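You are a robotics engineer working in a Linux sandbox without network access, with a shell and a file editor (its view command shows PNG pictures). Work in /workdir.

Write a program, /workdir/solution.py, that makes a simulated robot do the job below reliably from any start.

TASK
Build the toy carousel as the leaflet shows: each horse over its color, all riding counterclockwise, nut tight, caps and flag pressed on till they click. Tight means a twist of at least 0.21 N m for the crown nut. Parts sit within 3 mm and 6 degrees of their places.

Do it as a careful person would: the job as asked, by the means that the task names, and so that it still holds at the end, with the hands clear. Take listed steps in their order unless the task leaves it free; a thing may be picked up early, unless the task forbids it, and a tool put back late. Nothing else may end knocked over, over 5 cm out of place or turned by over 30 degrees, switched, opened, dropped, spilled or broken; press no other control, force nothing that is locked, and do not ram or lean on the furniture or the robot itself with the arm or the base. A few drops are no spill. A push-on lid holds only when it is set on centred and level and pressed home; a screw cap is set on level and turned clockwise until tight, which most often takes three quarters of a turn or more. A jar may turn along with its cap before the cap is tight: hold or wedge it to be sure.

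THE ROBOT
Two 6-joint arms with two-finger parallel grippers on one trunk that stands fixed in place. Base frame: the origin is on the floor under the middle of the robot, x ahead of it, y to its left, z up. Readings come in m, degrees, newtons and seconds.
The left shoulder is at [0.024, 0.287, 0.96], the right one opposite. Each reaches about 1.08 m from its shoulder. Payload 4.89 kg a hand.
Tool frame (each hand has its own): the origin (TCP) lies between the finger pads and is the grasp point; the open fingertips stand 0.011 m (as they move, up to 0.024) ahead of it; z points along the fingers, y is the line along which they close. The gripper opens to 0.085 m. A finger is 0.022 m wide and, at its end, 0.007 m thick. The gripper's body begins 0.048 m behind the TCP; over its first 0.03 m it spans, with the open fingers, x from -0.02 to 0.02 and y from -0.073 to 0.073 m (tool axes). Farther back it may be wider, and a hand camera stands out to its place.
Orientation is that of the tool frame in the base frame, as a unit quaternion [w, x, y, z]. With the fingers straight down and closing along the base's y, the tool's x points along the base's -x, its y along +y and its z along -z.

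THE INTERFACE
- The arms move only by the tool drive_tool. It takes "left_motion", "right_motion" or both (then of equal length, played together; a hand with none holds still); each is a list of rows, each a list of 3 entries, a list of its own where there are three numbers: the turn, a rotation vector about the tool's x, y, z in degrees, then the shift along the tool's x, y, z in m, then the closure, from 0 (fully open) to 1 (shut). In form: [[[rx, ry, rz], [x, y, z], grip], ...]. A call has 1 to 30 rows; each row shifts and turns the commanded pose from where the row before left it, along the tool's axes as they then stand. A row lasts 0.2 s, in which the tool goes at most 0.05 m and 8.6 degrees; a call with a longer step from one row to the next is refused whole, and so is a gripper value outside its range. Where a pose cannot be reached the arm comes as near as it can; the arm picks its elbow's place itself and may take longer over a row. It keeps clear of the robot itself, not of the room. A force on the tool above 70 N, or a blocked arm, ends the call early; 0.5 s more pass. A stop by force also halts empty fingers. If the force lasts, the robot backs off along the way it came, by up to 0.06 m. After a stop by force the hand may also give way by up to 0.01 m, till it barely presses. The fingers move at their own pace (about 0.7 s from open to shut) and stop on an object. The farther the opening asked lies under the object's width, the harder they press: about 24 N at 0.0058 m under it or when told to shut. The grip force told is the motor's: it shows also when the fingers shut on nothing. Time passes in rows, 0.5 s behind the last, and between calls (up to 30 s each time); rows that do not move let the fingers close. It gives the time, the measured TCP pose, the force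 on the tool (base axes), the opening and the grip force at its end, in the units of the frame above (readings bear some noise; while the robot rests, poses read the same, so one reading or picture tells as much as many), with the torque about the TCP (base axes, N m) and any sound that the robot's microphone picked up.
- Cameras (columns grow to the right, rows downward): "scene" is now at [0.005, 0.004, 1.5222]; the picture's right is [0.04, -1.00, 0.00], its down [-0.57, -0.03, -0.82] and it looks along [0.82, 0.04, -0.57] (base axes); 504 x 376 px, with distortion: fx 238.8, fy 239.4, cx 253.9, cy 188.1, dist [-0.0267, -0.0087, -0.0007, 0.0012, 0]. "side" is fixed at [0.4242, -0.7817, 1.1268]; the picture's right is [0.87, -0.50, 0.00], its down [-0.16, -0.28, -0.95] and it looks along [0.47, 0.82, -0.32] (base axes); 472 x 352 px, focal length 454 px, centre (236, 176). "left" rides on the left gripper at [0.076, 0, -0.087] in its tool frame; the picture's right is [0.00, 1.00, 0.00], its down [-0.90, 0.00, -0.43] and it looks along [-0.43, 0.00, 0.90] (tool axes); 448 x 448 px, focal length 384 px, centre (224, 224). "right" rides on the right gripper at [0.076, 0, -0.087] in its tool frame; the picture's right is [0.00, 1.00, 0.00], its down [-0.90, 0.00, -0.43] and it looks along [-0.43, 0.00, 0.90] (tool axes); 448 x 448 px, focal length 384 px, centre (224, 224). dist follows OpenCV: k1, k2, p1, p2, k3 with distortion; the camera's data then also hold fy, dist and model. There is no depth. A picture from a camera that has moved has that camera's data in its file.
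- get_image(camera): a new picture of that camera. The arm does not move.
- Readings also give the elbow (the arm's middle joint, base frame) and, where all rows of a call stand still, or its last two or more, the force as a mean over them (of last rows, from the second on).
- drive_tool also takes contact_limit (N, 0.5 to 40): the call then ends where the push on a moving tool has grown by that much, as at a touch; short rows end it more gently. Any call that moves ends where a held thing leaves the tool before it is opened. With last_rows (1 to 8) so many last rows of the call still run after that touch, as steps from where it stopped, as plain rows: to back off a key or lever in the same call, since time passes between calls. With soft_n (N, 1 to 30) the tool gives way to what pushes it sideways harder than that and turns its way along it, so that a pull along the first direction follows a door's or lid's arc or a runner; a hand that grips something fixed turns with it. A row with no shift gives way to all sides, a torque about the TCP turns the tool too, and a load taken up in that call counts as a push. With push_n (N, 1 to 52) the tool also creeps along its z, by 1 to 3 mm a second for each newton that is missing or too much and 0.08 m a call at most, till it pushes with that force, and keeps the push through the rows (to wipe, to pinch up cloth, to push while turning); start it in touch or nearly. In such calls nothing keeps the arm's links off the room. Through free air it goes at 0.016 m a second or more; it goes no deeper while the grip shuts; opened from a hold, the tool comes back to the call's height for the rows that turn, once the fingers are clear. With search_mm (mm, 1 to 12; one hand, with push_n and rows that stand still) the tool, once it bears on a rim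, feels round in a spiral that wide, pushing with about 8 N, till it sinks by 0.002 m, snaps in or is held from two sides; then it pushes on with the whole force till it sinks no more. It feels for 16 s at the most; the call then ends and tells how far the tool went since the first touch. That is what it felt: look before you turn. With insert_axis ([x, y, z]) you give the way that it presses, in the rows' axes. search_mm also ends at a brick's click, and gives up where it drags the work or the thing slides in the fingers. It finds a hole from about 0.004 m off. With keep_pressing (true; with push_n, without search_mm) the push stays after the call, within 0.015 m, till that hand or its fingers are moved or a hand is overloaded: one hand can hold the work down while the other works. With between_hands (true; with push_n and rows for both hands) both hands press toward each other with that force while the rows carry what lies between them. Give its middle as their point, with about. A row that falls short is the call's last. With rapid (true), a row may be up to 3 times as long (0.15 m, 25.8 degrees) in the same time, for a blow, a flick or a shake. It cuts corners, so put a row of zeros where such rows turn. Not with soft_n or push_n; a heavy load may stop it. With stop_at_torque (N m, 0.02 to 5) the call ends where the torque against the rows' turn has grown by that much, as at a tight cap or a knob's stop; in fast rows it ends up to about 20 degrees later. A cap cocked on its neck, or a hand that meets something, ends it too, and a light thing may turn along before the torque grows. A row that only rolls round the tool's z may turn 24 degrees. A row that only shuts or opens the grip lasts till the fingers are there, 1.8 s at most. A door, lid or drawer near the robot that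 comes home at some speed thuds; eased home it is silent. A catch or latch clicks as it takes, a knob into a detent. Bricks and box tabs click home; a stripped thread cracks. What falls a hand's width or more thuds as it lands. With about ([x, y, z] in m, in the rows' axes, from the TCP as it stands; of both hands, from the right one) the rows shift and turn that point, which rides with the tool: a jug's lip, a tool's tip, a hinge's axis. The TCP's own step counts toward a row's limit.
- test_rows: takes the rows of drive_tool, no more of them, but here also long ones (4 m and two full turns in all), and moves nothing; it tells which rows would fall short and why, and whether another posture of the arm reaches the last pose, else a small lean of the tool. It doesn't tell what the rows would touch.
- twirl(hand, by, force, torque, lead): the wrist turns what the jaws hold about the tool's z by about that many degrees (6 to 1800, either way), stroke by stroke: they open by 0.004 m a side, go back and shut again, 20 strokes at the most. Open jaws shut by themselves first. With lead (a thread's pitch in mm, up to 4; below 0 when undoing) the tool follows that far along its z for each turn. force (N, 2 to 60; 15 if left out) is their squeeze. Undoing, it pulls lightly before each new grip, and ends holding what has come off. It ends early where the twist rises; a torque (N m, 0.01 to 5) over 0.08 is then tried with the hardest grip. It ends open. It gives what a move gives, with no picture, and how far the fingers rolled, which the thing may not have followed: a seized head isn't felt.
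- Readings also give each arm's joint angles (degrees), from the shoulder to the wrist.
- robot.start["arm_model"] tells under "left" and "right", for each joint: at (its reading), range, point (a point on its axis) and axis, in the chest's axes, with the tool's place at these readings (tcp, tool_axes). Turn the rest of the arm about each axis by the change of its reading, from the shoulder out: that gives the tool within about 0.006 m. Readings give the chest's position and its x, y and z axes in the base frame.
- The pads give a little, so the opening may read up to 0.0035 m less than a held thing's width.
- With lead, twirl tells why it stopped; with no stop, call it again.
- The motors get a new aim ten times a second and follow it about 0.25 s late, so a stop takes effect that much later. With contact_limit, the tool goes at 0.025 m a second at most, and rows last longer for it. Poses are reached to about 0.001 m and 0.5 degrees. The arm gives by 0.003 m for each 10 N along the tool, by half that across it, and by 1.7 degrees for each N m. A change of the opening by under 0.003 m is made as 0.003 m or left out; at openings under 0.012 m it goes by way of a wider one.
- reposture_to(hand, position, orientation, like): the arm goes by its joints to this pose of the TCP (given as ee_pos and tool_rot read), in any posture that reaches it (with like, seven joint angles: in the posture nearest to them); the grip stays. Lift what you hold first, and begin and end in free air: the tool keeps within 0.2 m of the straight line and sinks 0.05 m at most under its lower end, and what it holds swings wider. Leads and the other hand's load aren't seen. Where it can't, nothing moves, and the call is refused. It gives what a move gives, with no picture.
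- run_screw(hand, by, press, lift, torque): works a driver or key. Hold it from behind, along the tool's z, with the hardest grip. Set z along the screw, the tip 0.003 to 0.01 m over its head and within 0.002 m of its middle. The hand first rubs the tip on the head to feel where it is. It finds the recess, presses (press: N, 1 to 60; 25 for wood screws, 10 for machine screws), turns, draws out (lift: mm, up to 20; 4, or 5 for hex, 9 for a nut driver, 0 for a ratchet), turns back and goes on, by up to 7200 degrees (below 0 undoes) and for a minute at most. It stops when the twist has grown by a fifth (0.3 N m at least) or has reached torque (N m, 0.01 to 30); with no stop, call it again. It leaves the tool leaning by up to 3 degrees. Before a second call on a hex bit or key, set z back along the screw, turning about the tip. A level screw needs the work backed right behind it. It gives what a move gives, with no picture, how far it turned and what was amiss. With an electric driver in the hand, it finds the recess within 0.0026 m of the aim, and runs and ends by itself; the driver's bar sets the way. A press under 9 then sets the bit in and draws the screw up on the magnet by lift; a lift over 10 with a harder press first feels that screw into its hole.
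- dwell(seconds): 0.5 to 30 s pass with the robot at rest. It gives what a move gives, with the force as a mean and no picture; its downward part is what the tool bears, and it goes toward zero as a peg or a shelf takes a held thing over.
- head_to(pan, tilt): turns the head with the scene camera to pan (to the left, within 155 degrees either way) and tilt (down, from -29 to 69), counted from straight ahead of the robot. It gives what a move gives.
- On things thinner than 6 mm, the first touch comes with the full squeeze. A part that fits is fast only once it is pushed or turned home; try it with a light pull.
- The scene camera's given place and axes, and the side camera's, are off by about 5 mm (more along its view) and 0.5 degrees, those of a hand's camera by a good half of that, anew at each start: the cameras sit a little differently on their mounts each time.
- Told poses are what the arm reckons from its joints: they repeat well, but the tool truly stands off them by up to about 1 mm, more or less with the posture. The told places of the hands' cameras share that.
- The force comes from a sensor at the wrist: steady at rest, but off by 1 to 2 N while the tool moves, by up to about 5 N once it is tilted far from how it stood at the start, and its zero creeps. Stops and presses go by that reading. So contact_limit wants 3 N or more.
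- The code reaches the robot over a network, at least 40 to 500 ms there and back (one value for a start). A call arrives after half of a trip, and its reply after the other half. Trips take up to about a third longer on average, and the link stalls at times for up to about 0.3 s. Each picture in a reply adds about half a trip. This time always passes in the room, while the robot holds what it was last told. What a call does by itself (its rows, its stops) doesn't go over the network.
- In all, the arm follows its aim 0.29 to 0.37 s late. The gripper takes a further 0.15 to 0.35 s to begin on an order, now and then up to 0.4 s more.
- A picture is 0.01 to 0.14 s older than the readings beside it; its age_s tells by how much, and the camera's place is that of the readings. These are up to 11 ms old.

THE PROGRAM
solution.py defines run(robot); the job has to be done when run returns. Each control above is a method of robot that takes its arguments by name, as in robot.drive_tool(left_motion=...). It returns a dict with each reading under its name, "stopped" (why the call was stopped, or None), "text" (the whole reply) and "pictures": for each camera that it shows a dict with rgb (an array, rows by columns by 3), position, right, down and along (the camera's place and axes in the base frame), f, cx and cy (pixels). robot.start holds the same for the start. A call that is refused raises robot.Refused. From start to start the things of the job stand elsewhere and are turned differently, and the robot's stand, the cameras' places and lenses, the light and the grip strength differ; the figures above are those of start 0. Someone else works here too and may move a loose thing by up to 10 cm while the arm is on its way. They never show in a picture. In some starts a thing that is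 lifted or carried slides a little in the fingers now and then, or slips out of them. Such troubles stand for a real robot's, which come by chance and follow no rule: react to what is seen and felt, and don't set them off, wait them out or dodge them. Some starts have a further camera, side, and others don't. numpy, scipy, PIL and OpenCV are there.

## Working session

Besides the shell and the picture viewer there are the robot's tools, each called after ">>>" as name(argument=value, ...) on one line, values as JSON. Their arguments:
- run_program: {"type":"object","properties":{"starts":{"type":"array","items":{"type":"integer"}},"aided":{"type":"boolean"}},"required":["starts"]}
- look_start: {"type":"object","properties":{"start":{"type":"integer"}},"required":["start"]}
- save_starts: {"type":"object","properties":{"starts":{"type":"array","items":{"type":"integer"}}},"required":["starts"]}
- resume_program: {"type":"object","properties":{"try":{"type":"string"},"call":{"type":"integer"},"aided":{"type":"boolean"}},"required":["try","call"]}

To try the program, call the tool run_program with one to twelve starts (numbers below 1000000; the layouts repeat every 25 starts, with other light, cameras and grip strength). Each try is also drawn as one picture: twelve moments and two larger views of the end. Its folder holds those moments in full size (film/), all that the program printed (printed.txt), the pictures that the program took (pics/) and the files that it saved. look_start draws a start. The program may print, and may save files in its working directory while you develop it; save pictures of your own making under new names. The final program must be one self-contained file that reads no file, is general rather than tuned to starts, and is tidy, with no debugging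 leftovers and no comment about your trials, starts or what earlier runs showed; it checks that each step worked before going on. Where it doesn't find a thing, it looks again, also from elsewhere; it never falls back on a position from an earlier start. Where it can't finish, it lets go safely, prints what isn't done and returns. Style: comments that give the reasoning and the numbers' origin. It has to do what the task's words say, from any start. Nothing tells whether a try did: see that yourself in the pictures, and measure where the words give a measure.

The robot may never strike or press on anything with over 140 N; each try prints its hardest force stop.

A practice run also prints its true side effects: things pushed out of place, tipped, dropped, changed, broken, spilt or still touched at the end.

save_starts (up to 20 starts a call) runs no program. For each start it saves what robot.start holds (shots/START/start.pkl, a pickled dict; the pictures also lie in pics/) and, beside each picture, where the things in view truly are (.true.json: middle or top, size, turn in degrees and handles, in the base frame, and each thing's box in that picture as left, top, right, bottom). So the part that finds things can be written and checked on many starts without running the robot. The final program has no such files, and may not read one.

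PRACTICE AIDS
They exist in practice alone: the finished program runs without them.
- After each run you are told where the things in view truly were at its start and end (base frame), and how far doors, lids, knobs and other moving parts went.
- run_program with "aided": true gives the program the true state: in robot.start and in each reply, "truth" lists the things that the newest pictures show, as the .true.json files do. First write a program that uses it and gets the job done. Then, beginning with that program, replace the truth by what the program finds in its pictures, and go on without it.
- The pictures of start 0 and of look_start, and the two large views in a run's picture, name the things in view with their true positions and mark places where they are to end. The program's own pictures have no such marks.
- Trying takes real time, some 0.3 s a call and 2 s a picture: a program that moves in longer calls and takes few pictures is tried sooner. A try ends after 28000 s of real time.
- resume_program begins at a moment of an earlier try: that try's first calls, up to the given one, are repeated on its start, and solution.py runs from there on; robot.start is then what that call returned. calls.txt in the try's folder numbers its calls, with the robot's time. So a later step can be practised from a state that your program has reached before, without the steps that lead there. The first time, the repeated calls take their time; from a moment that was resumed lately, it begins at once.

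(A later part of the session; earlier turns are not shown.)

```bash
cd /workdir; sed -n 420,560p src/g_job.py; cat src/a_geom.py
```

```text
        allowed or the hand has gone so far."""
        # The arm gives twice as much along the tool as across it. The aim allows for that and
        # keeps the hand in its place, for a pole under load leans wherever it is let.
        step = arm.aim[:3, :3] @ (GIVE * -8 * arm.aim[2, :3])
        start = arm.read('ee_pos')
        for _ in range(16):
            gone, force = start - arm.read('ee_pos'), arm.read('wrist_force') - arm.idle_force
            part.fast = self.clicks() > part.clicks
            if part.fast or force[2] > most or gone[2] > travel:
                return
            arm.play([moved(arm.aim, step + 0.7 * gone * (1, 1, 0))], rest=3)

    def press(self, part):
        """Push a cap or the flag home with the fingertips. On the flag they stand 7 mm
        apart, astride its staff and pennant."""
        world, is_flag = self.world, part.kind == 'flag'
        opening, top = (7 * MM, 16.6 * MM) if is_flag else (0.0, CAP.height)
        headings = bearing(part.pose[:2, 0]) + (np.array([0, 180]) if is_flag else HEADINGS)
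        # A leaning hand bears with the lower edge of its tips, which are 22 mm wide.
        T = np.concatenate([tool_at((0, 0, top), headings, tilt)
                            @ shift(np.sign(tilt) * 10.5 * MM, 0, -fingertip(opening))
                            for tilt in (0, *range(10, 50, 5), -10, -20, -30)])
        posts = world.posts(part, *world.pole_at(part.pose))
        best = world.best_pose(moved(T, part.pose[:3, 3]), (opening,), posts, 0.03)
        if best is None:
            raise Trouble(f'no hand gets at the {part.name}')
        arm, T, before = *best, part.pose[:3, 3]
        world.go(arm, moved(T, 0.035 * UP), opening)
        self.lookout.look(arm, part)
        if self.lookout.anchor().lost or norm(part.pose[:3, 3] - before) > 8 * MM:
            return
        arm.play(arm.line(moved(T, part.pose[:3, 3] - before + 8 * MM * UP), 0.01), rest=4)
        if arm.nudge(-16 * MM * UP, CREEP, TOUCH):
            self.push(arm, part, HARDEST, 8 * MM)
        self.confirm(arm, part)
        part.fast = self.clicks() > part.clicks

    def tighten(self, nut):
        """Screw the nut down by two more turns, or till it is tight."""
        world, opening = self.world, 27 * MM + ROOM
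        T = world.over_rod(self.deck.pose, nut.pose[2, 3] - self.deck.pose[2, 3] + 3 * MM)
        best = world.best_pose(T, (opening,), world.posts(), 0.0)
        if best is None:
            raise Trouble('no hand gets upright over the nut')
        arm, T = best
        world.go(arm, world.raised(arm, T, 0.04), opening)
        view = self.lookout.look(arm, nut)
        if self.lookout.anchor().lost or norm(self.deck.pose[:2, 3] - T[:2, 3]) > 8 * MM:
            return
        place = np.r_[self.lookout.rod_top(view)[:2], nut.pose[2, 3] + 3 * MM + fingertip(27 * MM)]
        T = moved(T, place - T[:3, 3])
        arm.play(arm.through(world.climb(arm, T, 0.02)[:0:-1], arm.aim))
        if arm.play(arm.line(T, CREEP), touch=TOUCH) and arm.aim[2, 3] > T[2, 3] + 3 * MM:
            raise Trouble('the fingers met something on their way down')
        stop = arm.note(self.robot.twirl(hand=arm.name, by=720, lead=PITCH, torque=TWIST))
        nut.pose = moved(nut.pose, (arm.measured()[2, 3] - T[2, 3]) * UP)
        arm.aim = arm.measured()
        arm.set_opening(opening)
        self.confirm(arm, nut)
        gap = nut.pose[2, 3] - self.deck.pose[2, 3] - STEPS['nut'][0] * MM
        nut.fast = 'torque asked for' in (stop or '') and gap < 2.5 * MM

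    def true_up(self):
        """Look the horses over while they can still be got at. True if all stand right."""
        if not (self.is_true or self.mounted('nut') or self.uncover()):
            self.lookout.inspect(self.mounted('horse'))
            self.is_true = not any([self.set_right(horse) for horse in self.mounted('horse')])
        return self.is_true or bool(self.mounted('nut'))

    def set_right(self, part):
        """Take a mounted part anew if it is turned by over 3 degrees, or leans so far that a
        cap on it is over 2.5 mm off (the job allows 6 and 3). Tells whether it did."""
        world, to = self.world, self.world.set_on(part)
        is_off = abs(turn_of(inv(part.pose) @ to)[2]) > 3 or lean(part.pose) > 1.5
        move = is_off and part.nudges < 5 and world.carry(part, part.pose, to, 0)
        if not move:
            return False
        part.nudges += 1
        self.reach_for(move)
        arm, to = move.arm, world.set_on(part)
        arm.set_opening(0)
        arm.play(np.array(arm.line(to, CREEP, part.pose)) @ inv(move.grasp))
        if part.kind == 'horse':
            self.rock_back(arm, to)
        arm.set_opening(move.width + RELEASE)
        part.pose = to
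        self.confirm(arm, part)
        return True

    def bring_near(self):
        """The nut is turned with the hand upright over the rod. If the deck stands too far off
        for that, it is carried the least way that will do; parts in that way go first."""
        def cost(T):
            things = world.in_the_way(deck, T, 12 * MM)
            way = norm((T - deck.pose)[:2, 3]) + sum(p.shape.radius for p in things)
            return np.inf if world.rack in things else way

        world, deck = self.world, self.deck
        if world.is_near(deck.pose, 12 if world.canopy.on else self.bend):
            return True
        places = [moved(deck.pose, np.r_[by, 0])
                  for by in grid((-0.16, -0.08), (0, 0.085), 0.008).reshape(-1, 2)]
        to = min((T for T in places if world.is_near(T, self.bend + 5)), key=cost, default=None)
        if to is None or np.isinf(cost(to)):
            return True
        if world.canopy.on:
            return not self.uncover()
        things = world.in_the_way(deck, to, 12 * MM)
        move = cheapest([world.aside(part, part.pose, deck.posts(to)) for part in things]
                        or [world.carry(deck, deck.pose, to, 0.03)])
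        if move:
            self.transfer(move)
        return not (move or any(map(self.shove, things)))

    def finish(self):
        """Let go of everything, get clear, and tell what isn't done."""
        try:
            self.empty_hands()
            for arm in self.world.arms:
                self.world.park(arm)
        except (Trouble, self.robot.Refused) as trouble:
            print(f'Not done: getting the hands clear, as {trouble}.')
        for kind in STEPS:
            parts = self.world.kind(kind)
            left = [p for p in parts if p.on is not self.deck or kind in FASTENED and not p.fast]
            if left:
                print(f'Not done: {kind} ({len(left)} of {len(parts)}).')


def run(robot):
    job = Job(robot)
    try:
        job.build()
    except (Trouble, robot.Refused) as trouble:
        print(f'Giving up: {trouble}')
    finally:
        job.finish()
"""Builds the toy carousel: column, poles, horses, caps, canopy, crown nut and flag.

The hand cameras find the parts by fitting their shapes to the pictures. For each part a hand
and a grasp are planned that suit both its place on the table and its seat; where there is
none, the part is first set down in between. Over the seat, pin and held part are measured in
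one picture, and the last millimetres are done by feel. After each step the program looks
again, and goes on from whatever it then finds.
"""

from collections import Counter
from contextlib import suppress
from functools import cached_property
from itertools import islice, product

import cv2
import numpy as np
from scipy.ndimage import gaussian_filter1d
from scipy.spatial.transform import Rotation

MM = 1e-3
UP = np.array([0.0, 0.0, 1.0])


# ---------------------------------------------------------------------------------------
# Poses are 4 x 4 matrices (or stacks of them), lengths metres, angles degrees.
# ---------------------------------------------------------------------------------------

def pose(turn=(0, 0, 0), place=(0, 0, 0)):
    """A pose from a rotation vector (or a stack of them) and a position."""
    turn, place = np.broadcast_arrays(np.asarray(turn, float), np.asarray(place, float))
    T = np.zeros(turn.shape[:-1] + (4, 4))
    R = Rotation.from_rotvec(np.radians(turn).reshape(-1, 3)).as_matrix()
    T[..., :3, :3] = R.reshape(turn.shape + (3,))
    T[..., :3, 3] = place
    T[..., 3, 3] = 1
    return T


def shift(x=0.0, y=0.0, z=0.0):
    return pose(place=(x, y, z))


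def spin(angle):
    return pose(np.multiply.outer(angle, UP))


def pitch(angle):
    return pose(np.multiply.outer(angle, (0, 1, 0)))


def moved(T, by):
    """The pose T, shifted in the base frame."""
    T = T.copy()
    T[..., :3, 3] += by
    return T


def inv(T):
    return np.linalg.inv(T)


def put(T, points):
    """Points (n x 3) of a body, where the pose (or each of the poses) T puts them."""
    return points @ np.swapaxes(T[..., :3, :3], -1, -2) + T[..., None, :3, 3]


def turn_of(T):
    return Rotation.from_matrix(T[..., :3, :3]).as_rotvec(degrees=True)


def norm(v):
    return np.linalg.norm(v, axis=-1)


def unit(v):
    return v / np.maximum(norm(v)[..., None], 1e-12)


def wrap(angle):
    return (angle + 180) % 360 - 180


def bearing(v):
    return np.degrees(np.arctan2(v[..., 1], v[..., 0]))


def lean(T):
    """The angle between a body's z axis and the vertical."""
    return np.degrees(np.arccos(np.clip(T[..., 2, 2], -1, 1)))


def is_upright(T):
    """A part that leans by more than 8 degrees has fallen."""
    return lean(T) < 8


def stood_up(T, up=UP):
    """The nearest pose to T in which the body's direction up points upward."""
    now = T[:3, :3] @ unit(up)
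    axis = unit(np.cross(now, UP)) if now[2] > -0.9999 else T[:3, 0]
    angle = np.degrees(np.arccos(np.clip(now[2], -1, 1)))
    return pose(axis * angle, T[:3, 3]) @ moved(T, -T[:3, 3])


def grid(low, high, step):
    return np.stack(np.meshgrid(*(np.arange(a, b, step) for a, b in zip(low, high))), -1)


def chain(a, b, radius, count):
    """Balls (x, y, z, radius) in a row from a to b."""
    return np.c_[np.linspace(a, b, count), np.full(count, radius)]


# The tool with its fingers straight down, closing along the base's y.
DOWN = pitch(180)


def tool_at(place, heading=0.0, tilt=0.0):
    """The tool at a place; its fingers swing by tilt from straight down toward heading."""
    return moved(spin(heading) @ pitch(-np.asarray(tilt)) @ DOWN, place)


class Trouble(Exception):
    """A step did not work; the caller looks again and tries anew."""
```

```bash
cd /workdir; cat src/f_look.py
```

```text
# ---------------------------------------------------------------------------------------
# Keeping track: every picture is checked against all that should show in it.
# ---------------------------------------------------------------------------------------

# Tool poses (x, y to the arm's own side, height over the table, heading, tilt) from which a
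# hand's camera takes in its half of all that the arms can reach.
LOOKOUTS = ((0.66, 0.14, 0.32, 0, 0), (0.66, 0.44, 0.32, 0, 0), (0.83, 0.42, 0.31, 10, 8),
            (0.82, 0.15, 0.31, -10, 8))
# Headings and tilts that see the deck from all sides, for finding the camera's error.
AROUND = ((-80, 0), (-45, 25), (0, 35), (45, 25), (80, 0), (0, 0))
# No loose part stands taller than 0.115 m.
UNKNOWN_GROUND = np.array([0.8, 0, 0.115, 0.8])


class Lookout:
    def __init__(self, robot, world):
        self.robot, self.world = robot, world

    def others(self, *without):
        return [(p.shape, p.pose) for p in self.world.parts
                if not (p.lost or p in without or p.on and p.on.lost)]

    def anchor(self):
        """The part by which the carousel is seen from above."""
        return self.world.canopy if self.world.canopy.on else self.world.deck

    def snap(self, arm):
        picture = arm.listen(self.robot.get_image(camera=arm.name))['pictures'][arm.name]
        arm.idle_force = arm.read('wrist_force')
        view = View(picture, arm.eye, arm.read('gripper_width'))
        arm.eye.note(arm.measured(), view.told)
        if arm.eye.table_colour is None:
            arm.eye.learn_table(view.rgb)
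        arm.aim = moved(arm.aim, view.tool[:3, 3] - arm.aim[:3, 3])
        cells = self.world.cells
        pixels = view.project(np.dstack([cells, np.full(cells.shape[:2], self.world.table)]))
        is_table = view.sample(view.odds[..., :1], pixels)[..., 0] > 0.6
        self.world.bare |= view.inside(pixels) & is_table
        return view

    def set_level(self, arm):
        """The arms' heights differ by a millimetre or two; all go by the one at work."""
        world = self.world
        for part in world.parts:
            if part.pose is not None:
                part.pose = moved(part.pose, (arm.eye.table_height - world.table) * UP)
        world.table = arm.eye.table_height

    def look(self, arm, *closely):
        """Take a picture and bring all poses up to date. The anchor and the parts named are
        measured; for other loose things it is enough that they are still there."""
        self.set_level(arm)
        view, anchor = self.snap(arm), self.anchor()
        view.fits = {}
        if arm.load:
            self.measure_grasp(view, arm)
        loose = [p for p in self.world.parts if p.on is None and p is not self.world.deck]
        for part in dict.fromkeys([anchor, *closely, *loose]):
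            if not (part.lost or part is arm.load or part.on and part.on.lost) and view.shows(part):
                self.track(view, part, part is anchor or part in closely)
        for part in self.world.parts:
            if part.lost and not part.fallen:
                self.spot(part, [view])
        return view

    def refit(self, view, part, T, reach=16):
        """The part's fit near T, with the play that it has where it is. One picture tells
        little along its line of sight, so heights are taken from what the part rests on."""
        world, others, pivot = self.world, self.others(part), None
        if part is self.anchor():
            # This height is left a little free, so that the errors of arm and camera are
            # the same for the carousel as for the part in the hand.
            T = moved(T, (world.table - world.deck.pose[2, 3]) * UP)
            free = slack(part, T, 3, 0.8)
        elif part.on is world.rack:
            free, pivot = freedom((1.3, 1.3, 0), (0.5, 0.5, 0)), T[:3, 3]
        elif part.on is world.deck:
            seat = world.deck.pose @ seat_of(part.kind, part.disc)
            T = moved(stood_up(T), np.r_[seat[:2, 3] - T[:2, 3], 0])
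            free = slack(part, T, 0.7, 1.5 * (part.kind == 'nut'))
            if part.disc:
                # A pole leans by up to 3 degrees in its hole, with all that is on it.
                free = freedom((1.5, 1.5, 8 * has_heading(part, T)), (0.4, 0.4, 0))
                pivot = (world.deck.pose @ SEATS[part.disc])[:3, 3] + 20 * MM * UP
        else:
            free = slack(part, T, 4, 0)
        # A horse on its pole can swing all the way round, and a flag roll as it is taken.
        swings = part.kind == 'flag' or part.kind == 'horse' and part.on is world.deck
        fits = []
        for turn in sorted(range(-150, 181, 30), key=abs) if swings else [0]:
            fits.append(Fit([view], part.shape, T @ spin(turn), others, free, reach, pivot))
            if fits[-1].support > (0.9 if part.kind == 'flag' else 0.6) or fits[0].share < 0.4:
                break
        # A pennant seen edge on has no outline to be wrong with, so more edges count for more.
        return max(fits, key=lambda fit: fit.agreement * fit.count ** 0.3)

    def track(self, view, part, closely):
        world = self.world
        if not closely:
            outline = Outline(view, part.shape, part.pose, self.others(part), 4)
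            if outline.share < 0.6 or outline.support(part.pose)[0] > 0.45:
                return
        fit = view.fits[part] = self.refit(view, part, part.pose, 16 if closely else 10)
        if part is self.anchor():
            if fit.support > (0.5 if fit.count > 50 else 0.85) and fit.count > 20:
                world.relocate(world.deck, fit.pose @ inv(part.pose) @ world.deck.pose)
            elif fit.support < 0.4 and fit.count > 50:
                part.lost = True
        elif fit.support > 0.55 and fit.share > 0.3:
            world.relocate(part, fit.pose)
        elif fit.support < 0.35 and fit.share > 0.5 and fit.count > 20:
            part.lost = part.on is not world.deck

    def measure_grasp(self, view, arm):
        """Where the held part truly is: as it was taken, or else slid down and turned about
        the closing line. A held pole mirrors what lies under it, so it is placed by feel."""
        part, closing = arm.load, view.tool[:3, 1]
        axes = np.transpose([np.cross(closing, UP), closing, UP])
        others, fits = self.others(part), []
        for slid in (0, 4, 11) if part.kind != 'pole' else ():
            free = freedom((0.5, 5 if slid else 1.5, 0.7), (0.7, 0.5, 3 if slid else 0.5), axes)
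            fits.append(Fit([view], part.shape, moved(view.tool @ arm.taken, -slid * MM * UP),
                            others, free, 16, view.tool[:3, 3]))
            if fits[-1].support > 0.65 and fits[-1].strain < 3.5:
                break
        best = max(fits, key=lambda fit: fit.agreement - fit.strain ** 2 / 200, default=None)
        if best:
            view.fits[part] = best
        if best and best.support > 0.5:
            arm.grasp = inv(view.tool) @ best.pose
        self.world.relocate(part, view.tool @ arm.grasp)

    def rod_top(self, view):
        """The rod's tip. The canopy has some play on the rod, so where it stands in for the
        deck the tip is measured on its own."""
        T = self.world.deck.pose
        if view and self.world.canopy.on:
            fit = Fit([view], ROD_END, T, self.others(self.world.deck),
                      freedom((0, 0, 0), (0.7, 0.7, 0.4)), 6)
            T = fit.pose if fit.support > 0.6 and fit.count > 20 else T
        return put(T, ROD_END.height * UP[None])[0]

    def spot(self, part, views):
        """Search pictures for a part that stands or lies as it did before, but elsewhere."""
        world = self.world
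        if part.kind == 'pole' and (part.pose is None or is_upright(part.pose)):
            return False
        carousel = part is world.canopy and part.on
        level = world.table + (STEPS['canopy'][0] * MM if carousel else 0)
        rests = FLAG_RESTS if part.kind == 'flag' else [shift()]
        if part.pose is not None and not is_upright(part.pose):
            rests = [part.pose]
        for view in views:
            fit = search([view], part, self.others(part), level, rests,
                         15 if part is world.deck and part.pose is None else 0)
            if fit:
                self.found(part, fit.pose)
                return True
        return False

    def found(self, part, T):
        world = self.world
        if part is world.rack and part.pose is None:
            for pole, hole in zip(world.kind('pole'), RACK_HOLES):
                pole.pose, pole.on = T @ hole, part
        if part.pose is None:
            part.pose = T
        elif part is world.rack and T[:3, 0] @ part.pose[:3, 0] < 0:
            world.relocate(part, T @ spin(180))     # its two ends look alike
        elif part is world.canopy and part.on:
            world.relocate(world.deck, moved(world.deck.pose, T[:3, 3] - part.pose[:3, 3]))
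        else:
            world.relocate(part, T)
        for other in world.parts:
            if other is part or other.on is part:
                other.lost = other.fallen = False

    def visit(self, arm, target, distance, heading=0.0, tilt=0.0):
        """Bring the arm's camera to bear on a point, if it can get there."""
        T = self.world.viewpoint(arm, target, distance, heading, tilt)
        if T is not None:
            self.world.go(arm, T, WIDE_OPEN)
        return T is not None

    def tour(self, arm):
        """Goes through the arm's lookouts, yielding at each."""
        for x, y, z, heading, tilt in LOOKOUTS:
            place = (x, -arm.side * y, self.world.table + z)
            self.world.go(arm, tool_at(place, -arm.side * heading, tilt), WIDE_OPEN)
            yield

    def survey(self):
        """Each hand finds its camera's error on the deck, then the parts on its side."""
        world = self.world
        world.caution = [UNKNOWN_GROUND + (0, 0, world.table, 0)]
        for arm in world.arms[::-1]:
            self.adjust(arm)
            views = [self.snap(arm) for _ in self.tour(arm)]
            for part in world.parts:
                if part.lost:
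                    self.spot(part, views)
        world.caution = []
        self.find_lost()

    def adjust(self, arm):
        """Calibrates a camera. The views keep wide of the rod and must all agree, as the deck
        may be moved meanwhile."""
        world, deck = self.world, self.world.deck
        for _ in range(4):
            deck.lost = True
            if not any(self.spot(deck, [self.snap(arm)]) for _ in self.tour(arm)):
                continue
            world.caution[1:], views = [deck.posts() + (0, 0, 0, STRAYS)], []
            for heading, tilt in AROUND:
                if self.visit(arm, deck.pose[:3, 3] + DECK_TOP * UP, 0.29, heading, tilt):
                    views.append(self.snap(arm))
                    if Fit(views[-1:], DECK, deck.pose, [], slack(deck, deck.pose, 6, 6),
                           16).support < 0.55:
                        break
            else:
                T, support = calibrate(arm.eye, views, deck.pose)
                if support > 0.65:
                    arm.eye.table_height = T[2, 3]
                    self.set_level(arm)
                    deck.pose = T
                    return
            arm.eye.error = shift()
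        raise Trouble('the deck was not found')

    def find_lost(self):
        """Find all that isn't where it was, the carousel first. Meanwhile the hands stay high."""
        world = self.world
        while lost := [part for part in [self.anchor(), *world.parts] if part.lost]:
            world.caution = [UNKNOWN_GROUND + (0, 0, world.table, 0)]
            try:
                self.find(lost[0])
            finally:
                world.caution = []

    def show(self, point, distance, heading, tilt):
        """The arm that was brought to look at a point; None if neither can."""
        for arm in sorted(self.world.arms, key=lambda arm: norm(point - arm.base)):
            if self.visit(arm, point, distance, heading, tilt):
                return arm
        return None

    def inspect(self, parts):
        """Measure parts on the deck, from as many sides as it takes to see each one well."""
        parts, misses = sorted(parts, key=lambda part: -part.pose[0, 3]), Counter()
        for heading, tilt in ((0, 10), (50, 10), (-50, 10), (0, 0), (25, 25), (-25, 25)) * 2:
            arm = parts and self.show(parts[0].middle(), 0.22, heading, tilt)
            if not arm:
                continue
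            fits = self.look(arm, *parts).fits
            if self.anchor().lost:
                raise Trouble('the carousel is not where it was')
            for part in [part for part in parts if part in fits and fits[part].share > 0.6]:
                misses[part] += fits[part].support < 0.3
                if fits[part].support > 0.6:
                    parts.remove(part)
                elif misses[part] == 4:
                    part.on, part.lost, part.fallen = None, True, True
                    raise Trouble(f'the {part.name} is no longer in its place')

    def review(self):
        """Look the whole table over, to notice what isn't where it was thought to be."""
        for arm in self.world.arms:
            for _ in self.tour(arm):
                self.look(arm)

    def find(self, part):
        """Look for a part round where it was, from several sides, then all over the table."""
        def sights():
            if part.pose is not None:
                near = np.r_[part.middle()[:2], self.world.table + 0.03]
                for heading, tilt in ((0, -10), (70, 0), (-70, 0), (0, 20)):
                    yield self.show(near, 0.33, heading, tilt)
            for arm in self.world.arms:
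                yield from (arm for _ in self.tour(arm))

        for arm in filter(None, sights()):
            view = self.look(arm)
            is_loose = part.kind in STEPS and part.on is not self.world.deck
            if part.lost and is_loose and not self.is_seated(part, view):
                self.examine(part, view)
            if not part.lost:
                return
        raise Trouble(f'the {part.name} was not found')

    def is_seated(self, part, view):
        """A part that slipped when it was on its pin already has slid down to its seat."""
        deck = self.world.deck
        is_taken = any(p.on is deck and p.disc == part.disc for p in self.world.kind(part.kind))
        if is_taken or part.pose is None or norm(part.pose[:2, 3] - deck.pose[:2, 3]) > 0.1:
            return False
        part.on = deck
        fit = self.refit(view, part, self.world.set_on(part))
        if fit.support > 0.6 and fit.share > 0.4:
            part.pose, part.lost, part.fallen, deck.lost = fit.pose, False, False, False
        else:
            part.on = None
        return not part.lost

    def examine(self, part, view):
        """A fallen part may lie in any way, also on or against other things. One picture can't
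        tell how, so a likely patch of its colour is looked at from three sides."""
        world, others, shape = self.world, self.others(part), part.shape
        for blob in stray_blobs(view, part, others, world.table)[:4]:
            # It is a little above what its line of sight would meet without it.
            (colour,), (distance,) = view.trace(blob[None], others)
            level = view.camera[2, 3] + view.rays(blob)[2] * distance
            if colour != 'stripes':
                level = np.clip(level, world.table, world.table + DECK_TOP)
            hints = [Fit([view], shape, T, others, freedom((10, 10, 10), (4, 4, 12)), 16)
                     for T in guesses(view, part, others, blob, level, attitudes(part), 6)]
            hints = [fit for fit in hints if min(fit.support, fit.ground, fit.share + 0.1) > 0.4]
            if not hints:
                continue
            heart = put(max(hints, key=lambda fit: fit.agreement).pose, shape.heart[None])[0]
            arms = (self.show(heart, 0.2 + shape.radius, heading, tilt)
                    for heading, tilt in ((0, 0), (65, 15), (-65, 15), (30, 25), (-30, 25)))
            views = [self.snap(arm) for arm in islice(filter(None, arms), 3)]
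            fit = tumbled((views + [view])[:3], part, others, heart)
            if fit.support > 0.55:
                self.found(part, self.settled(part, fit.pose))
                part.on = None
                return

    def settled(self, part, T):
        """A measured pose, made exact where it is clear how the part must stand."""
        # The column's ends look alike; carried toward the deck, it topples that way.
        onward = unit((self.world.deck.pose - T)[:3, 3] * (1, 1, 0))
        if part.kind == 'column' and T[:3, 2] @ (UP + onward) < 0:
            T = T @ shift(z=COLUMN.height) @ pitch(180)
        if np.radians(lean(T)) * part.shape.radius < 2 * MM:
            T = stood_up(T)
        # Heights are measured to 2 or 3 mm, so what is that near the table rests on it.
        gap = put(T, part.shape.corners)[:, 2].min() - self.world.table
        return moved(T, -gap * UP) if gap < 3.5 * MM else T
```

```bash
cd /workdir; cat dev/hook.py | head -120; cat f.sh g.sh tmp/fw.py; ls runs | tail -12
```

```text
# ---- DEV HOOK (not part of the final program) ----
import pickle, time as _time, copy as _copy
_print = print
np.set_printoptions(precision=1, suppress=True, linewidth=200)
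_log = open('dev.txt', 'w'); _states = open('states.pkl', 'wb'); _G = dict(n=0, t=0, truth=None)
def LOG(*a): _print('%6.1f' % _G['t'], *a, file=_log, flush=True)
def _wrap(cls, name, before=None, after=None):
    f = getattr(cls, name)
    def g(self, *a, **k):
        if before: before(self, *a, **k)
        t = _time.process_time(); r = f(self, *a, **k)
        if after: after(self, r, _time.process_time() - t, *a, **k)
        return r
    setattr(cls, name, g)
def _nm(p): return p.name + ('@' + p.disc if p.disc and p.kind != 'horse' else '')
def _true(p):
    c = [a for a in _G['truth'] or [] if p.kind in a['name'] and (p.kind not in ('horse', 'pole') or a['name'] == {'horse': 'carousel horse', 'pole': 'horse pole'}[p.kind])]
    if not c or p.pose is None: return ''
    a = min(c, key=lambda a: norm(np.array(a['centre']) - p.middle()))
    return ' E%s t%s' % ((p.middle() - a['centre']) / MM, a['tilt']) + (' y%.0f' % wrap(bearing(p.pose[:2, 0]) - a['yaw']) if p.kind in ('horse', 'deck') else '')
class _Robot:
    def __init__(s, r): s.r = r; s.start = r.start; s.Refused = r.Refused; s.calls = 0
    def __getattr__(s, name):
        def call(**k):
            r = getattr(s.r, name)(**k); s.calls += 1
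            _G['t'] = r.get('time_s', _G['t'])
            if _G['t'] > _G.get('limit', 3600): raise RuntimeError('dev time limit')
            if name == 'get_image': _G['truth'] = r.get('truth'); _G['pic'] = r['pictures'][k['camera']]
            extra = [l for l in r['text'].split('\n') if not l.startswith(('left_', 'right_', 'time_s', 'chest', 'head pan')) and 'joints allow' not in l and 'as much as was asked' not in l and l.strip()]
            if name != 'get_image' and extra: LOG('   |', s.calls, name, ' / '.join(extra)[:400])
            return r
        return call
def _snap(self, view, dt, arm):
    _G['n'] += 1; w = self.world; p = dict(_G['pic']); p['png'] = cv2.imencode('.png', p.pop('rgb')[:, :, ::-1])[1]
    pickle.dump(dict(n=_G['n'], t=_G['t'], arm=arm.name, pic=p, truth=_G['truth'], eye=dict(arm.eye.__dict__), width=float(arm.read('gripper_width')), table=w.table,
                     load=arm.load and w.parts.index(arm.load), grasp=arm.grasp, parts=[dict(pose=q.pose, lost=q.lost, fallen=q.fallen, on=q.on and w.parts.index(q.on), disc=q.disc, fast=q.fast) for q in w.parts]), _states); _states.flush()
_wrap(Lookout, 'snap', after=_snap)
def _look0(self, arm, *c): _G['before'] = {p: p.pose for p in self.world.parts}; _G['grasp'] = arm.grasp
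def _look(self, view, dt, arm, *c):
    out = []
    for p, f in view.fits.items():
        d = (p.middle() - put(_G['before'][p], p.shape.middle[None])[0]) / MM if p is not arm.load else (arm.grasp[:3, 3] - _G['grasp'][:3, 3]) / MM
        out.append('%s%s s%.2f h%.2f n%d d%s l%.1f%s%s' % ('*' if p is arm.load else '', _nm(p), f.support, f.share, f.count, d, lean(p.pose), _true(p), ' LOST' if p.lost else ''))
    LOG('  look#%d' % _G['n'], arm.name[0], 'c%d' % self.robot.calls, '%.1fs' % dt, ' ; '.join(out))
_wrap(Lookout, 'look', _look0, _look)
_wrap(Lookout, 'found', after=lambda s, r, dt, p, T: LOG('  found#%d' % _G['n'], _nm(p), T[:3, 3] / MM, 'lean %.0f' % lean(T), _true(p)))
_wrap(Lookout, 'adjust', after=lambda s, r, dt, arm: LOG('adjust', arm.name, turn_of(arm.eye.error), arm.eye.error[:3, 3] / MM, s.world.deck.pose[:3, 3] / MM, _true(s.world.deck)))
_wrap(Lookout, 'find', lambda s, p: LOG('FIND', _nm(p)))
_wrap(Lookout, 'rod_top', after=lambda s, r, dt, v: LOG('    rod', (r - put(s.world.deck.pose, ROD_END.height * UP[None])[0]) / MM) if v and s.world.canopy.on and _G.get('rod') != _G['n'] and not _G.update(rod=_G['n']) else 0)
_wrap(Job, 'choose', after=lambda s, r, dt, k, l: LOG('PLAN none', k, '%.0fs' % dt) if r[0] is None else LOG('PLAN', r[0].part.name, r[1], r[0].arm.name, 'cost %.1f' % r[0].cost, 'relay' * r[0].is_relay, 'tilt %.0f/%.0f' % (180 - lean(r[0].part.pose @ inv(r[0].grasp)), 180 - lean(r[0].to @ inv(r[0].grasp))), '%.1fs' % dt))
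_wrap(Job, 'put_down', lambda s, a, to: LOG('  PUT DOWN', a.load.name, to[:3, 3] / MM)); _wrap(Job, 'true_up', after=lambda s, r, dt: dt > 0.01 and LOG('TRUE UP', r)); _wrap(Job, 'set_right', after=lambda s, r, dt, p: r and LOG('SET RIGHT', _nm(p))); _wrap(Job, 'pick', after=lambda s, r, dt, m: LOG('  picked w%.1f' % (m.arm.width / MM)))
for _n in ('press', 'tighten'): _wrap(Job, _n, lambda s, p, n=_n: LOG(n.upper(), _nm(p)))
def _lower0(s, arm, seat, entry, tool): _G['low'] = (seat, entry, arm)
_wrap(Job, 'lower', _lower0, lambda s, r, *a: _G.update(low=None)); _wrap(Job, 'empty_hands', lambda s: _G.update(low=None))
def _play(arm, r, dt, poses=(), rest=2, touch=None):
    if _G.get('low') and touch:
        seat, entry, _ = _G['low']; T = arm.measured() @ arm.grasp
        LOG('    down%d' % touch, 'touch' if r else 'free', 'h %.1f' % ((T[2, 3] - seat[2, 3]) / MM), 'xy-entry', (T[:2, 3] - entry[:2, 3]) / MM, 'xy-seat', (T[:2, 3] - seat[:2, 3]) / MM, 'F', arm.read('wrist_force'))
    elif _G.get('low') and len(poses) == 16 and not touch:
        seat, entry, _ = _G['low']; T = arm.measured() @ arm.grasp; LOG('    wiggle h %.1f' % ((T[2, 3] - seat[2, 3]) / MM), 'F', arm.read('wrist_force'))
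    elif rest == 3 or (touch and r): LOG('    push' if rest == 3 else '    touch', 'z %.1f' % (arm.measured()[2, 3] / MM), 'F', arm.read('wrist_force'))
_wrap(Arm, 'play', after=_play)
_wrap(Arm, 'feel_for_hole', after=lambda a, r, dt: LOG('    search h %.1f' % (a.height(_G['low'][0]) / MM)))
def print(*a, **k):
    _print(*a, **k)
    if 'file' not in k: LOG('PRINT', *a)
_run = run
def run(robot):
    _G['robot'] = r = _Robot(robot); _run(r); LOG('END cpu %.0f' % _time.process_time())
    for c in ('scene', 'side'):
        try: t = robot.get_image(camera=c).get('truth'); pickle.dump(t, open(f'end_{c}.pkl', 'wb'))
        except Exception: pass
#!/bin/sh
# usage: f.sh run [sed-range] [width]
grep -v "  found" /workdir/runs/$1/dev.txt | sed -n "${2:-1,\$p}" | sed 's/ t[0-9][0-9]*//g; s/  */ /g; s/deck s[^;]*; //; s/; deck s[^;]*$//' | cut -c1-${3:-200}
#!/bin/sh
# recovery events of a run
grep -E "DROP|SHOVE|UNCOVER|PLUCK|SET RIGHT|PRINT|FIND|tumbled|MAKE ROOM|PUT DOWN|relay|LOST|  found#" /workdir/runs/$1/dev.txt | awk -v t=${2:-100} '$1>t' | sed 's/  */ /g; s/deck s[^;]*; //' | cut -c1-${3:-150}
from dat import *
import re,os
for d in sorted(glob.glob('/workdir/runs/018*')+glob.glob('/workdir/runs/02[0-46]*')):
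    if not os.path.exists(d+'/dev.txt'): continue
    t=open(d+'/dev.txt').read()
    if 'PRESS flag' not in t: continue
    S=states(os.path.basename(d)); tail=t[t.index('PRESS flag'):]
    ns=[int(n) for n in re.findall(r'look#(\d+)',tail)]
    print(os.path.basename(d)[-2:],[round(S[n]['width']*1000,1) for n in ns][:4],'F',re.findall(r'push z \S+ F \[.*?(\S+)\]',tail)[-1:], 'LEFT'*('left the tool' in tail),end=' | ')
025_start87
025_start88
026_start89
026_start90
026_start91
026_start92
026_start93
026_start94
026_start95
026_start96
026_start97
026_start98
```

```bash
cd /workdir; tail -n 60 runs/026_start97/printed.txt | cut -c1-330; grep -n "FLAG" -A12 src/b_shapes.py | sed -n 1,70p
```

```text
Trouble: the flag did not stay in its place
197:FLAG = Shape(
198-    [Turned([(0, 0, 'dark'), (3.1, 0, 'blue'), (9.5, 0, 'blue'), (9.5, 12.7, 'blue'),
199-             (8.3, 14.8, 'blue'), (5.3, 16.6, 'blue'), (1.05, 16.6, 'gold'),
200-             (1.05, 43.3, 'gold'), (0, 43.3, None)]),
201-     Plate([(0.5, 27.3), (25.8, 34.8), (0.5, 41.7)], (-0.4, 0.4), 'gold')],
202-    [[(0, 0, 8.5, 9.5)], chain((0, 0, 20), (0, 0, 42), 2, 7), chain((4, 0, 31), (24, 0, 35), 2, 5),
203-     chain((4, 0, 39), (18, 0, 36), 2, 4)], heart=9)
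204-
205-
206-def horse_shape(colour):
207-    """The horse looks along its x axis."""
208-    body = [(-28.6, 0), (-20.2, 0), (-16.9, 12), (-10.9, 20), (11.3, 20), (16.3, 11.8), (18.5, 0),
209-            (26.8, 0), (24.8, 15.3), (26.7, 32.3), (24.5, 43.3), (26.4, 45.2), (34.8, 42.5),
--
262:            + [Part('flag', FLAG, 'blue'), Part('nut', NUT, 'gold')]
263-            + [Part('cap', CAP, 'red') for _ in COLOURS])
264-
265-
266-def trace(start, rays, bodies):
267-    """The colour that each ray meets first on the bodies, given as (shape, pose), and how far
268-    it goes till then."""
269-    colour, distance = np.full(len(rays), '', 'U8'), np.full(len(rays), np.inf)
270-    for shape, T in bodies:
271-        eye, local = (start - T[:3, 3]) @ T[:3, :3], rays @ T[:3, :3]
272-        to_middle = shape.middle - eye
273-        near = np.flatnonzero(to_middle @ to_middle - (local @ to_middle) ** 2 < shape.radius ** 2)
274-        if len(near):
```

```bash
cd /workdir; sed -n '/PRESS flag/,$p' runs/026_start97/dev.txt | cut -c1-360; echo; cd tmp; OMP_NUM_THREADS=1 python fw.py; echo; grep -h "heard" ../runs/02[46]*/dev.txt | sed 's/.*drive_tool//; s/.*get_image//; s/.*twirl//; s/.*dwell//' | grep -o "[^/]*heard[^/]*" | sort | uniq -c | sort -rn | head -20
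```

```text
1371.0 PRESS flag
1376.8   look#111 l c508 0.5s canopy s0.99 h0.83 n101 d[-0.2  0.  -0. ] l0.0 E[-0.5 -1.9  0.1] t0 ; flag s0.93 h0.99 n104 d[-5.1  1.6 -0. ] l0.0
1382.1     touch z 978.1 F [-0.6 -0.6  1.3]
1383.7     push z 978.1 F [-0.2 -0.3  4.3]
1385.4     push z 978.0 F [-0.5 -0.4  9.3]
1387.0     push z 977.9 F [-0.8  0.4 12.7]
1388.6     push z 977.8 F [-1.5  0.8 16.1]
1390.3    | 515 drive_tool heard: snap
1390.3     push z 976.9 F [-1.8  0.8 19.3]
1391.9    | 516 drive_tool heard: pop
1391.9   look#112 l c517 1.6s canopy s0.99 h0.84 n101 d[0.3 0.1 0.1] l0.0 E[-1.2 -1.8  0.1] t0 ; flag s0.06 h0.94 n84 d[0.3 0.1 0.1] l0.0
1391.9 PRINT Trouble: the flag did not stay in its place
1391.9 FIND flag
1400.5   look#113 l c521 0.2s canopy s0.93 h1.00 n127 d[ 0.5  0.  -0.1] l0.0 E[-0.7 -1.7  0.1] t0
1400.5 PRESS flag
1407.6   look#114 l c525 0.5s canopy s0.99 h0.83 n101 d[-0.6 -0.2  0.1] l0.0 E[-1.3 -1.9  0.2] t0 ; flag s0.92 h1.00 n101 d[-6.5  2.7  0.1] l0.0
1413.0     touch z 978.1 F [ 0.2 -0.3  0.9]
1414.6   look#115 l c529 1.2s canopy s0.99 h0.86 n104 d[ 0.   0.1 -0.3] l0.0 E[-1.3 -1.8 -0.1] t0 ; flag s0.74 h1.00 n100 d[ 1.2 12.4 -0.3] l0.0
1420.7 END cpu 169

45 [8.0, 6.0] F ['18.9']  | 46 [6.0, 6.0] F ['22.7']  | 48 [8.0] F ['20.5'] LEFT | 49 [8.0, 8.0] F ['19.4']  | 50 [8.1, 8.1] F ['14.8']  | 51 [7.9, 6.0] F ['20.6']  | 52 [7.6, 7.6] F ['17.1']  | 53 [7.8, 7.8] F ['10.7']  | 54 [7.6, 7.6] F ['12.5']  | 55 [5.9, 5.9] F ['6.6']  | 56 [7.6, 7.6] F ['10.1']  | 58 [7.5, 7.5] F ['12.2']  | 57 [7.9, 7.7] F ['17.5']  | 62 [6.5, 6.5] F ['13.8']  | 63 [8.0] F ['15.4'] LEFT | 65 [7.9, 5.9] F ['18.2']  | 66 [6.3, 6.3] F ['16.2']  | 67 [8.0, 6.0] F ['14.6']  | 68 [6.1, 6.1] F ['14.4']  | 69 [7.6, 7.6] F ['11.4']  | 70 [8.0] F ['13.8'] LEFT | 71 [6.5, 6.5] F ['11.8']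  | 72 [7.9, 7.9] F ['15.1']  | 73 [7.6, 7.6] F ['17.5']  | 74 [6.4, 6.4] F ['20.1']  | 75 [6.5, 6.5] F ['14.8']  | 76 [7.6, 7.6] F ['7.6']  | 89 [6.5, 6.5] F ['18.8']  | 92 [5.9, 5.9] F ['19.3']  | 93 [5.9, 5.9] F ['11.2']  | 94 [7.5, 7.5] F ['14.3']  | 97 [7.9, 2.9, 85.1, 6.8] F ['19.3']  | 
    107  heard: snap
      4  heard: thud
      2  heard: thud, thud
      1  heard: pop
```

```bash
cd /workdir; cp -r src src_v7; grep -n "RELEASE\b" src/*.py | head -3; cat tmp/dat.py; cat tmp/ed.py; sed -n '/DROP/,$p' runs/026_start96/dev.txt | grep -vE "^ *[0-9.]+ +(push|touch|down)" | sed 's/  */ /g' | cut -c1-220 | head -70
```

```text
src/e_plan.py:35:RELEASE = 9 * MM        # and let go by this much
src/e_plan.py:191:                        b = self.rate(arm, stops @ hold, (width, width + RELEASE), others, rise)
src/g_job.py:126:        arm.set_opening(min(arm.width + RELEASE, WIDE_OPEN))
import pickle,sys,types,glob,time
sys.path.insert(0,'/workdir/tmp'); import lay
import numpy as np,cv2
SRC=sorted(glob.glob('/workdir/src/[a-y]_*.py'))
open('/workdir/tmp/all_src.py','w').write(''.join(open(f).read() for f in SRC))
exec(compile(open('/workdir/tmp/all_src.py').read(),'/workdir/tmp/all_src.py','exec'))
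np.set_printoptions(precision=2,suppress=True,linewidth=170)
def load(s,run='009'):
    L=pickle.load(open(f'/workdir/runs/{run}_start{s}/log.pkl','rb'))
    eyes={h:Eye() for h in('left','right')}
    for e in L:
        p=e['pic']; p['rgb']=cv2.imdecode(p['png'],1)[:,:,::-1]; e['view']=v=View(p,eyes[e['arm']],e['width']); v.eye.note(e['tool'],v.told)
    for h in eyes:
        eyes[h].learn_table([e for e in L if e['arm']==h][1]['view'].rgb)
    return L,eyes
def montage(ims,cols,out='/workdir/tmp/a.png',scale=1,rot=True):
    ims=[np.clip(i,0,255).astype(np.uint8) for i in ims]; ims=[np.dstack([i]*3) if i.ndim==2 else i for i in ims]
    ims=[cv2.resize(i[::-1,::-1,::-1] if rot else i[:,:,::-1],None,fx=scale,fy=scale,interpolation=cv2.INTER_AREA if scale<1 else cv2.INTER_CUBIC) for i in ims]
    while len(ims)%cols: ims.append(np.zeros_like(ims[0]))
    cv2.imwrite(out,np.vstack([np.hstack(ims[i:i+cols]) for i in range(0,len(ims),cols)]))
RGB=dict(table=(150,190,150),white=(255,255,255),wood=(190,140,80),yellow=(255,230,0),red=(220,0,0),pink=(255,120,200),blue=(0,60,255),green=(0,130,0),dark=(40,40,40))
def labelled(v):
    return v.odds@np.array([RGB[c] for c in PALETTE],float)+(1-v.odds.sum(-1))[...,None]*(0,255,255)
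def drawn(v,shape,T,others=(),size=400,pad=14):
    o=Outline(v,shape,T,list(others),2.5); c=v.project(put(T,shape.corners)); lo,hi=np.maximum(c.min(0),0)-pad,np.minimum(c.max(0),447)+pad; m=(lo+hi)/2; k=size/(hi-lo).max()
    A=np.array([[k,0,size/2-k*m[0]],[0,k,size/2-k*m[1]]]); im=cv2.warpAffine(v.rgb,A,(size,size),flags=cv2.INTER_CUBIC).clip(0,255).astype(np.uint8)
    for p,f,w in zip(o.expected,o.found,o.clear):
        p=(p*k+A[:,2]); f=f*k+A[:,2]; good=w>0.5 and norm(p-f)<1.5*k
        cv2.circle(im,tuple((p*16).astype(int)),20,(0,255,255) if good else (255,0,255),-1,cv2.LINE_AA,4)
    return im
def states(run):
    f=open(glob.glob(f'/workdir/runs/*{run}')[-1]+'/states.pkl','rb'); S={}
    while True:
        try: s=pickle.load(f)
        except Exception: return S
        S[s['n']]=s
def restore(s):
    """-> world, lookout, arm, view as they were before that look"""
    r=lay.robot(0); w=Planner(r); lo=Lookout(r,w); arm=w.arms[s['arm']=='right']; arm.eye.__dict__.update(s['eye']); w.table=s['table']
    for p,d in zip(w.parts,s['parts']):
        p.__dict__.update(d); p.on=None if d['on'] is None else w.parts[d['on']]
    if s['load'] is not None: arm.load=w.parts[s['load']]; arm.grasp=s['grasp']
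    p=dict(s['pic']); p['rgb']=cv2.imdecode(p['png'],1)[:,:,::-1]; v=View(p,arm.eye,s['width']); arm.aim=v.tool; lo.snap=lambda arm:v
    return w,lo,arm,v
def sub(f,a,b):
    f='/workdir/src/'+f+'.py'; s=open(f).read(); assert s.count(a)==1,(f,a,s.count(a)); open(f,'w').write(s.replace(a,b))
def between(f,a,b,new):
    f='/workdir/src/'+f+'.py'; s=open(f).read(); assert s.count(a)==1,(f,a,s.count(a)); i=s.index(a); j=s.index(b,i); open(f,'w').write(s[:i]+new+s[j:])
 133.4 DROP column row 10 of 14 [852.5 125.4 939.3]
 133.4 PRINT Trouble: dropped on purpose
 137.5 FIND column
 141.5 look#23 l c65 0.3s deck s0.86 h1.00 n381 d[-0. -0.3 -0.3] l0.0 E[-0.6 0.4 0.4] t0 y-0
 155.9 tumbled#26 3 s0.93 a0.67 g0.92 h1.00 [852.3 106.5 875.5] l180 9s
 155.9 found#26 column [852.3 106.5 770.5] lean 0 E[-0.7 0.5 1. ] t0
 155.9 PLAN column None left cost 1.3 tilt 23/22 0.3s
 170.2 look#27 l c74 0.6s deck s0.99 h0.67 n240 d[0.2 0. 0.1] l0.0 E[-0.3 0.4 0.5] t0 y-0 ; column s0.99 h1.00 n299 d[-0.1 -0.2 0. ] l0.0 E[-0.9 0.3 1. ] t0
 177.6 picked w37.2
 180.7 look#28 l c79 0.6s *column s0.81 h0.89 n312 d[-0.1 -0.1 -0.2] l0.4 E[-0.1 0.1 1. ] t0 ; deck s0.99 h0.45 n190 d[-0.1 0. 0.1] l0.0 E[-0.4 0.4 0.5] t0 y-0
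 195.6 wiggle h 146.1 F [ 1.5 -0.6 -0.8]
 217.0 look#29 l c89 0.6s deck s1.00 h0.62 n224 d[0.1 0. 0.2] l0.0 E[-0.4 0.5 0.7] t0 y-0 ; column s0.95 h1.00 n317 d[-0.3 -0.4 0.2] l0.0 E[-0.8 0. 1.2] t0
 217.0 PLAN pole green left cost 3.4 tilt 38/37 2.9s
 226.5 look#30 l c93 0.3s pole s0.92 h1.00 n122 d[-0.4 -0.4 -0. ] l0.3 E[-0.8 0.2 0.8] t0
 233.2 picked w7.9
 237.8 look#31 l c98 0.4s deck s1.00 h0.35 n118 d[-0.1 0. -0.2] l0.0 E[-0.5 0.5 0.5] t0 y-0 ; cap s0.42 h1.00 n5 d[0. 0. 0.] l0.0 E[429.9 73.6 0.8] t0
 250.3 look#32 l c104 0.5s deck s1.00 h0.33 n107 d[ 0.1 -0.1 -0.1] l0.0 E[-0.4 0.4 0.4] t0 y-0 ; pole@green s0.93 h0.98 n122 d[ 0.3 0.2 -0.1] l0.5 E[-0.8 0.7 0.7] t0
 250.3 PLAN pole yellow right cost 1.8 tilt 22/22 0.9s
 262.8 look#33 r c108 0.3s pole s0.96 h1.00 n115 d[-0.2 -0.8 -1.8] l0.6 E[-1.1 0.3 -0.9] t0
 269.5 picked w7.9
 274.1 look#34 r c113 0.4s deck s1.00 h0.38 n115 d[ 0.1 -0.3 0.4] l0.0 E[-0.3 0. -0.9] t0 y-0
 286.5 look#35 r c119 0.4s deck s1.00 h0.36 n103 d[-0.1 -0.2 -0.1] l0.0 E[-0.4 -0.2 -1. ] t0 y-0 ; pole@yellow s0.99 h1.00 n93 d[-0.4 -0.8 -0.1] l1.0 E[-0.5 -0.1 -0.8] t0
 286.5 PLAN pole white right cost 1.9 tilt 22/22 0.7s
 293.6 look#36 r c123 0.3s pole s0.97 h1.00 n116 d[-0.3 -0.8 -0. ] l0.6 E[-0.8 0.2 -0.9] t0
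 300.1 picked w7.9
 306.5 look#37 r c128 0.3s deck s0.99 h0.38 n117 d[ 0.2 0.5 -0.2] l0.0 E[-0.2 0.4 -1.2] t0 y-0
 319.0 look#38 r c134 0.3s deck s1.00 h0.36 n109 d[0.2 0. 0.1] l0.0 E[-0.1 0.4 -1.1] t0 y-0 ; pole@white s0.95 h1.00 n117 d[ 0.1 -0.5 0. ] l0.6 E[-0.3 -0.6 -0.9] t0
 319.0 PLAN pole blue right cost 0.4 tilt 8/7 0.3s
 326.4 look#39 r c138 0.2s pole s0.98 h1.00 n103 d[-0.1 -1. -0. ] l0.5 E[-0.2 -0.1 -0.9] t0
 332.8 picked w7.9
 336.8 look#40 r c143 0.4s deck s1.00 h0.94 n225 d[-0.7 -0.2 -0.1] l0.0 E[-0.8 0.2 -1.2] t0 y-0
 349.3 look#41 r c149 0.5s deck s1.00 h0.93 n221 d[-0.2 0.1 0.1] l0.0 E[-1. 0.3 -1.1] t0 y-0 ; pole@blue s0.88 h1.00 n110 d[0. 0. 0.1] l0.3 E[-1.1 -0.2 -0.9] t0
 349.3 PLAN pole pink right cost 0.7 tilt 8/7 0.3s
 355.9 look#42 r c153 0.3s pole s0.99 h1.00 n97 d[-0.2 -0.9 -0. ] l0.7 E[-1. -0.1 -0.9] t0
 362.6 picked w7.9
 367.2 look#43 r c158 0.3s deck s1.00 h0.81 n169 d[ 0.5 0.3 -0. ] l0.0 E[-0.5 0.6 -1.1] t0 y-0
 379.6 look#44 r c164 0.4s deck s1.00 h0.80 n167 d[ 0.1 -0.2 0.2] l0.0 E[-0.4 0.5 -1. ] t0 y-0 ; pole@pink s0.91 h1.00 n106 d[-0.2 -0.4 0.2] l0.7 E[-0.7 -0.6 -0.7] t0
 379.6 PLAN yellow horse yellow right cost 2.5 tilt 23/22 1.6s
 388.6 look#45 r c168 0.7s deck s0.00 h0.00 n0 d[0. 0. 0.] l0.0 E[-0.4 0.5 -1. ] t0 y-0 ; yellow horse s0.99 h1.00 n368 d[-0.6 -0. 0. ] l0.0 E[-0.6 0.2 -0.5] t0 y0 ; nut s0.47 h0.94 n15 d[0. 0. 0.] l0.0
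 395.7 picked w16.1
 398.1 DROP yellow horse row 3 of 16 [ 788.7 -346.4 783.7]
 398.1 PRINT Trouble: dropped on purpose
 402.2 FIND yellow horse
 409.9 look#46 r c178 0.2s 
 440.2 tumbled#49 3 s0.22 a0.12 g0.47 h1.00 [ 789.6 -393.1 816.6] l154 29s
 474.8 look#50 r c186 0.2s 
 495.8 tumbled#53 3 s0.16 a0.09 g0.40 h1.00 [ 811.8 -380.5 780.1] l57 35s
 527.9 look#54 r c194 0.2s 
 549.0 look#55 r c196 0.2s 
 579.0 tumbled#58 3 s0.14 a0.07 g0.53 h1.00 [ 795. -399.8 785.3] l31 32s
 618.4 look#59 l c206 0.3s deck s1.00 h0.89 n286 d[0.1 0.2 1.7] l0.0 E[-0.3 0.7 0.7] t0 y-0
 621.9 look#60 l c208 0.2s deck s1.00 h0.10 n25 d[ 0. 0. -0.1] l0.0 E[-0.3 0.7 0.6] t0 y-0
 624.5 look#61 l c210 0.1s 
 635.8 look#62 l c212 0.4s deck s0.99 h0.95 n266 d[-0.4 -0. -0.1] l0.0 E[-0.7 0.6 0.5] t0 y-0
 662.4 look#63 r c215 0.3s deck s1.00 h0.64 n134 d[-0.9 0.6 -1.8] l0.0 E[-1.6 1.2 -1.3] t0 y0
 679.7 tumbled#66 3 s0.24 a0.13 g0.38 h1.00 [ 815.1 -378.3 772. ] l63 32s
 713.0 look#67 r c223 0.2s 
 742.1 tumbled#70 3 s0.21 a0.12 g0.47 h1.00 [ 790. -394.3 817.1] l154 33s
 775.1 look#71 r c231 0.1s 
 802.0 tumbled#74 3 s0.16 a0.09 g0.41 h1.00 [ 812. -380.2 780.4] l57 32s
 835.5 look#75 r c239 0.4s deck s1.00 h0.46 n143 d[-0.1 -0.5 0.1] l0.0 E[-1.7 0.7 -1.1] t0 y0
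 835.5 PRINT Trouble: the yellow horse was not found
 835.5 FIND yellow horse
 838.7 look#76 r c241 0.2s 
 866.6 tumbled#79 3 s0.17 a0.09 g0.51 h1.00 [ 796.2 -401.4 784.7] l34 30s
 901.7 look#80 r c249 0.2s 
 922.1 tumbled#83 3 s0.17 a0.09 g0.53 h1.00 [ 798.2 -403.4 784.9] l31 26s
 950.7 look#84 r c257 0.2s 
 971.4 look#85 r c259 0.2s 
1000.1 tumbled#88 3 s0.22 a0.12 g0.44 h1.00 [ 790. -394.7 818.4] l157 31s
```

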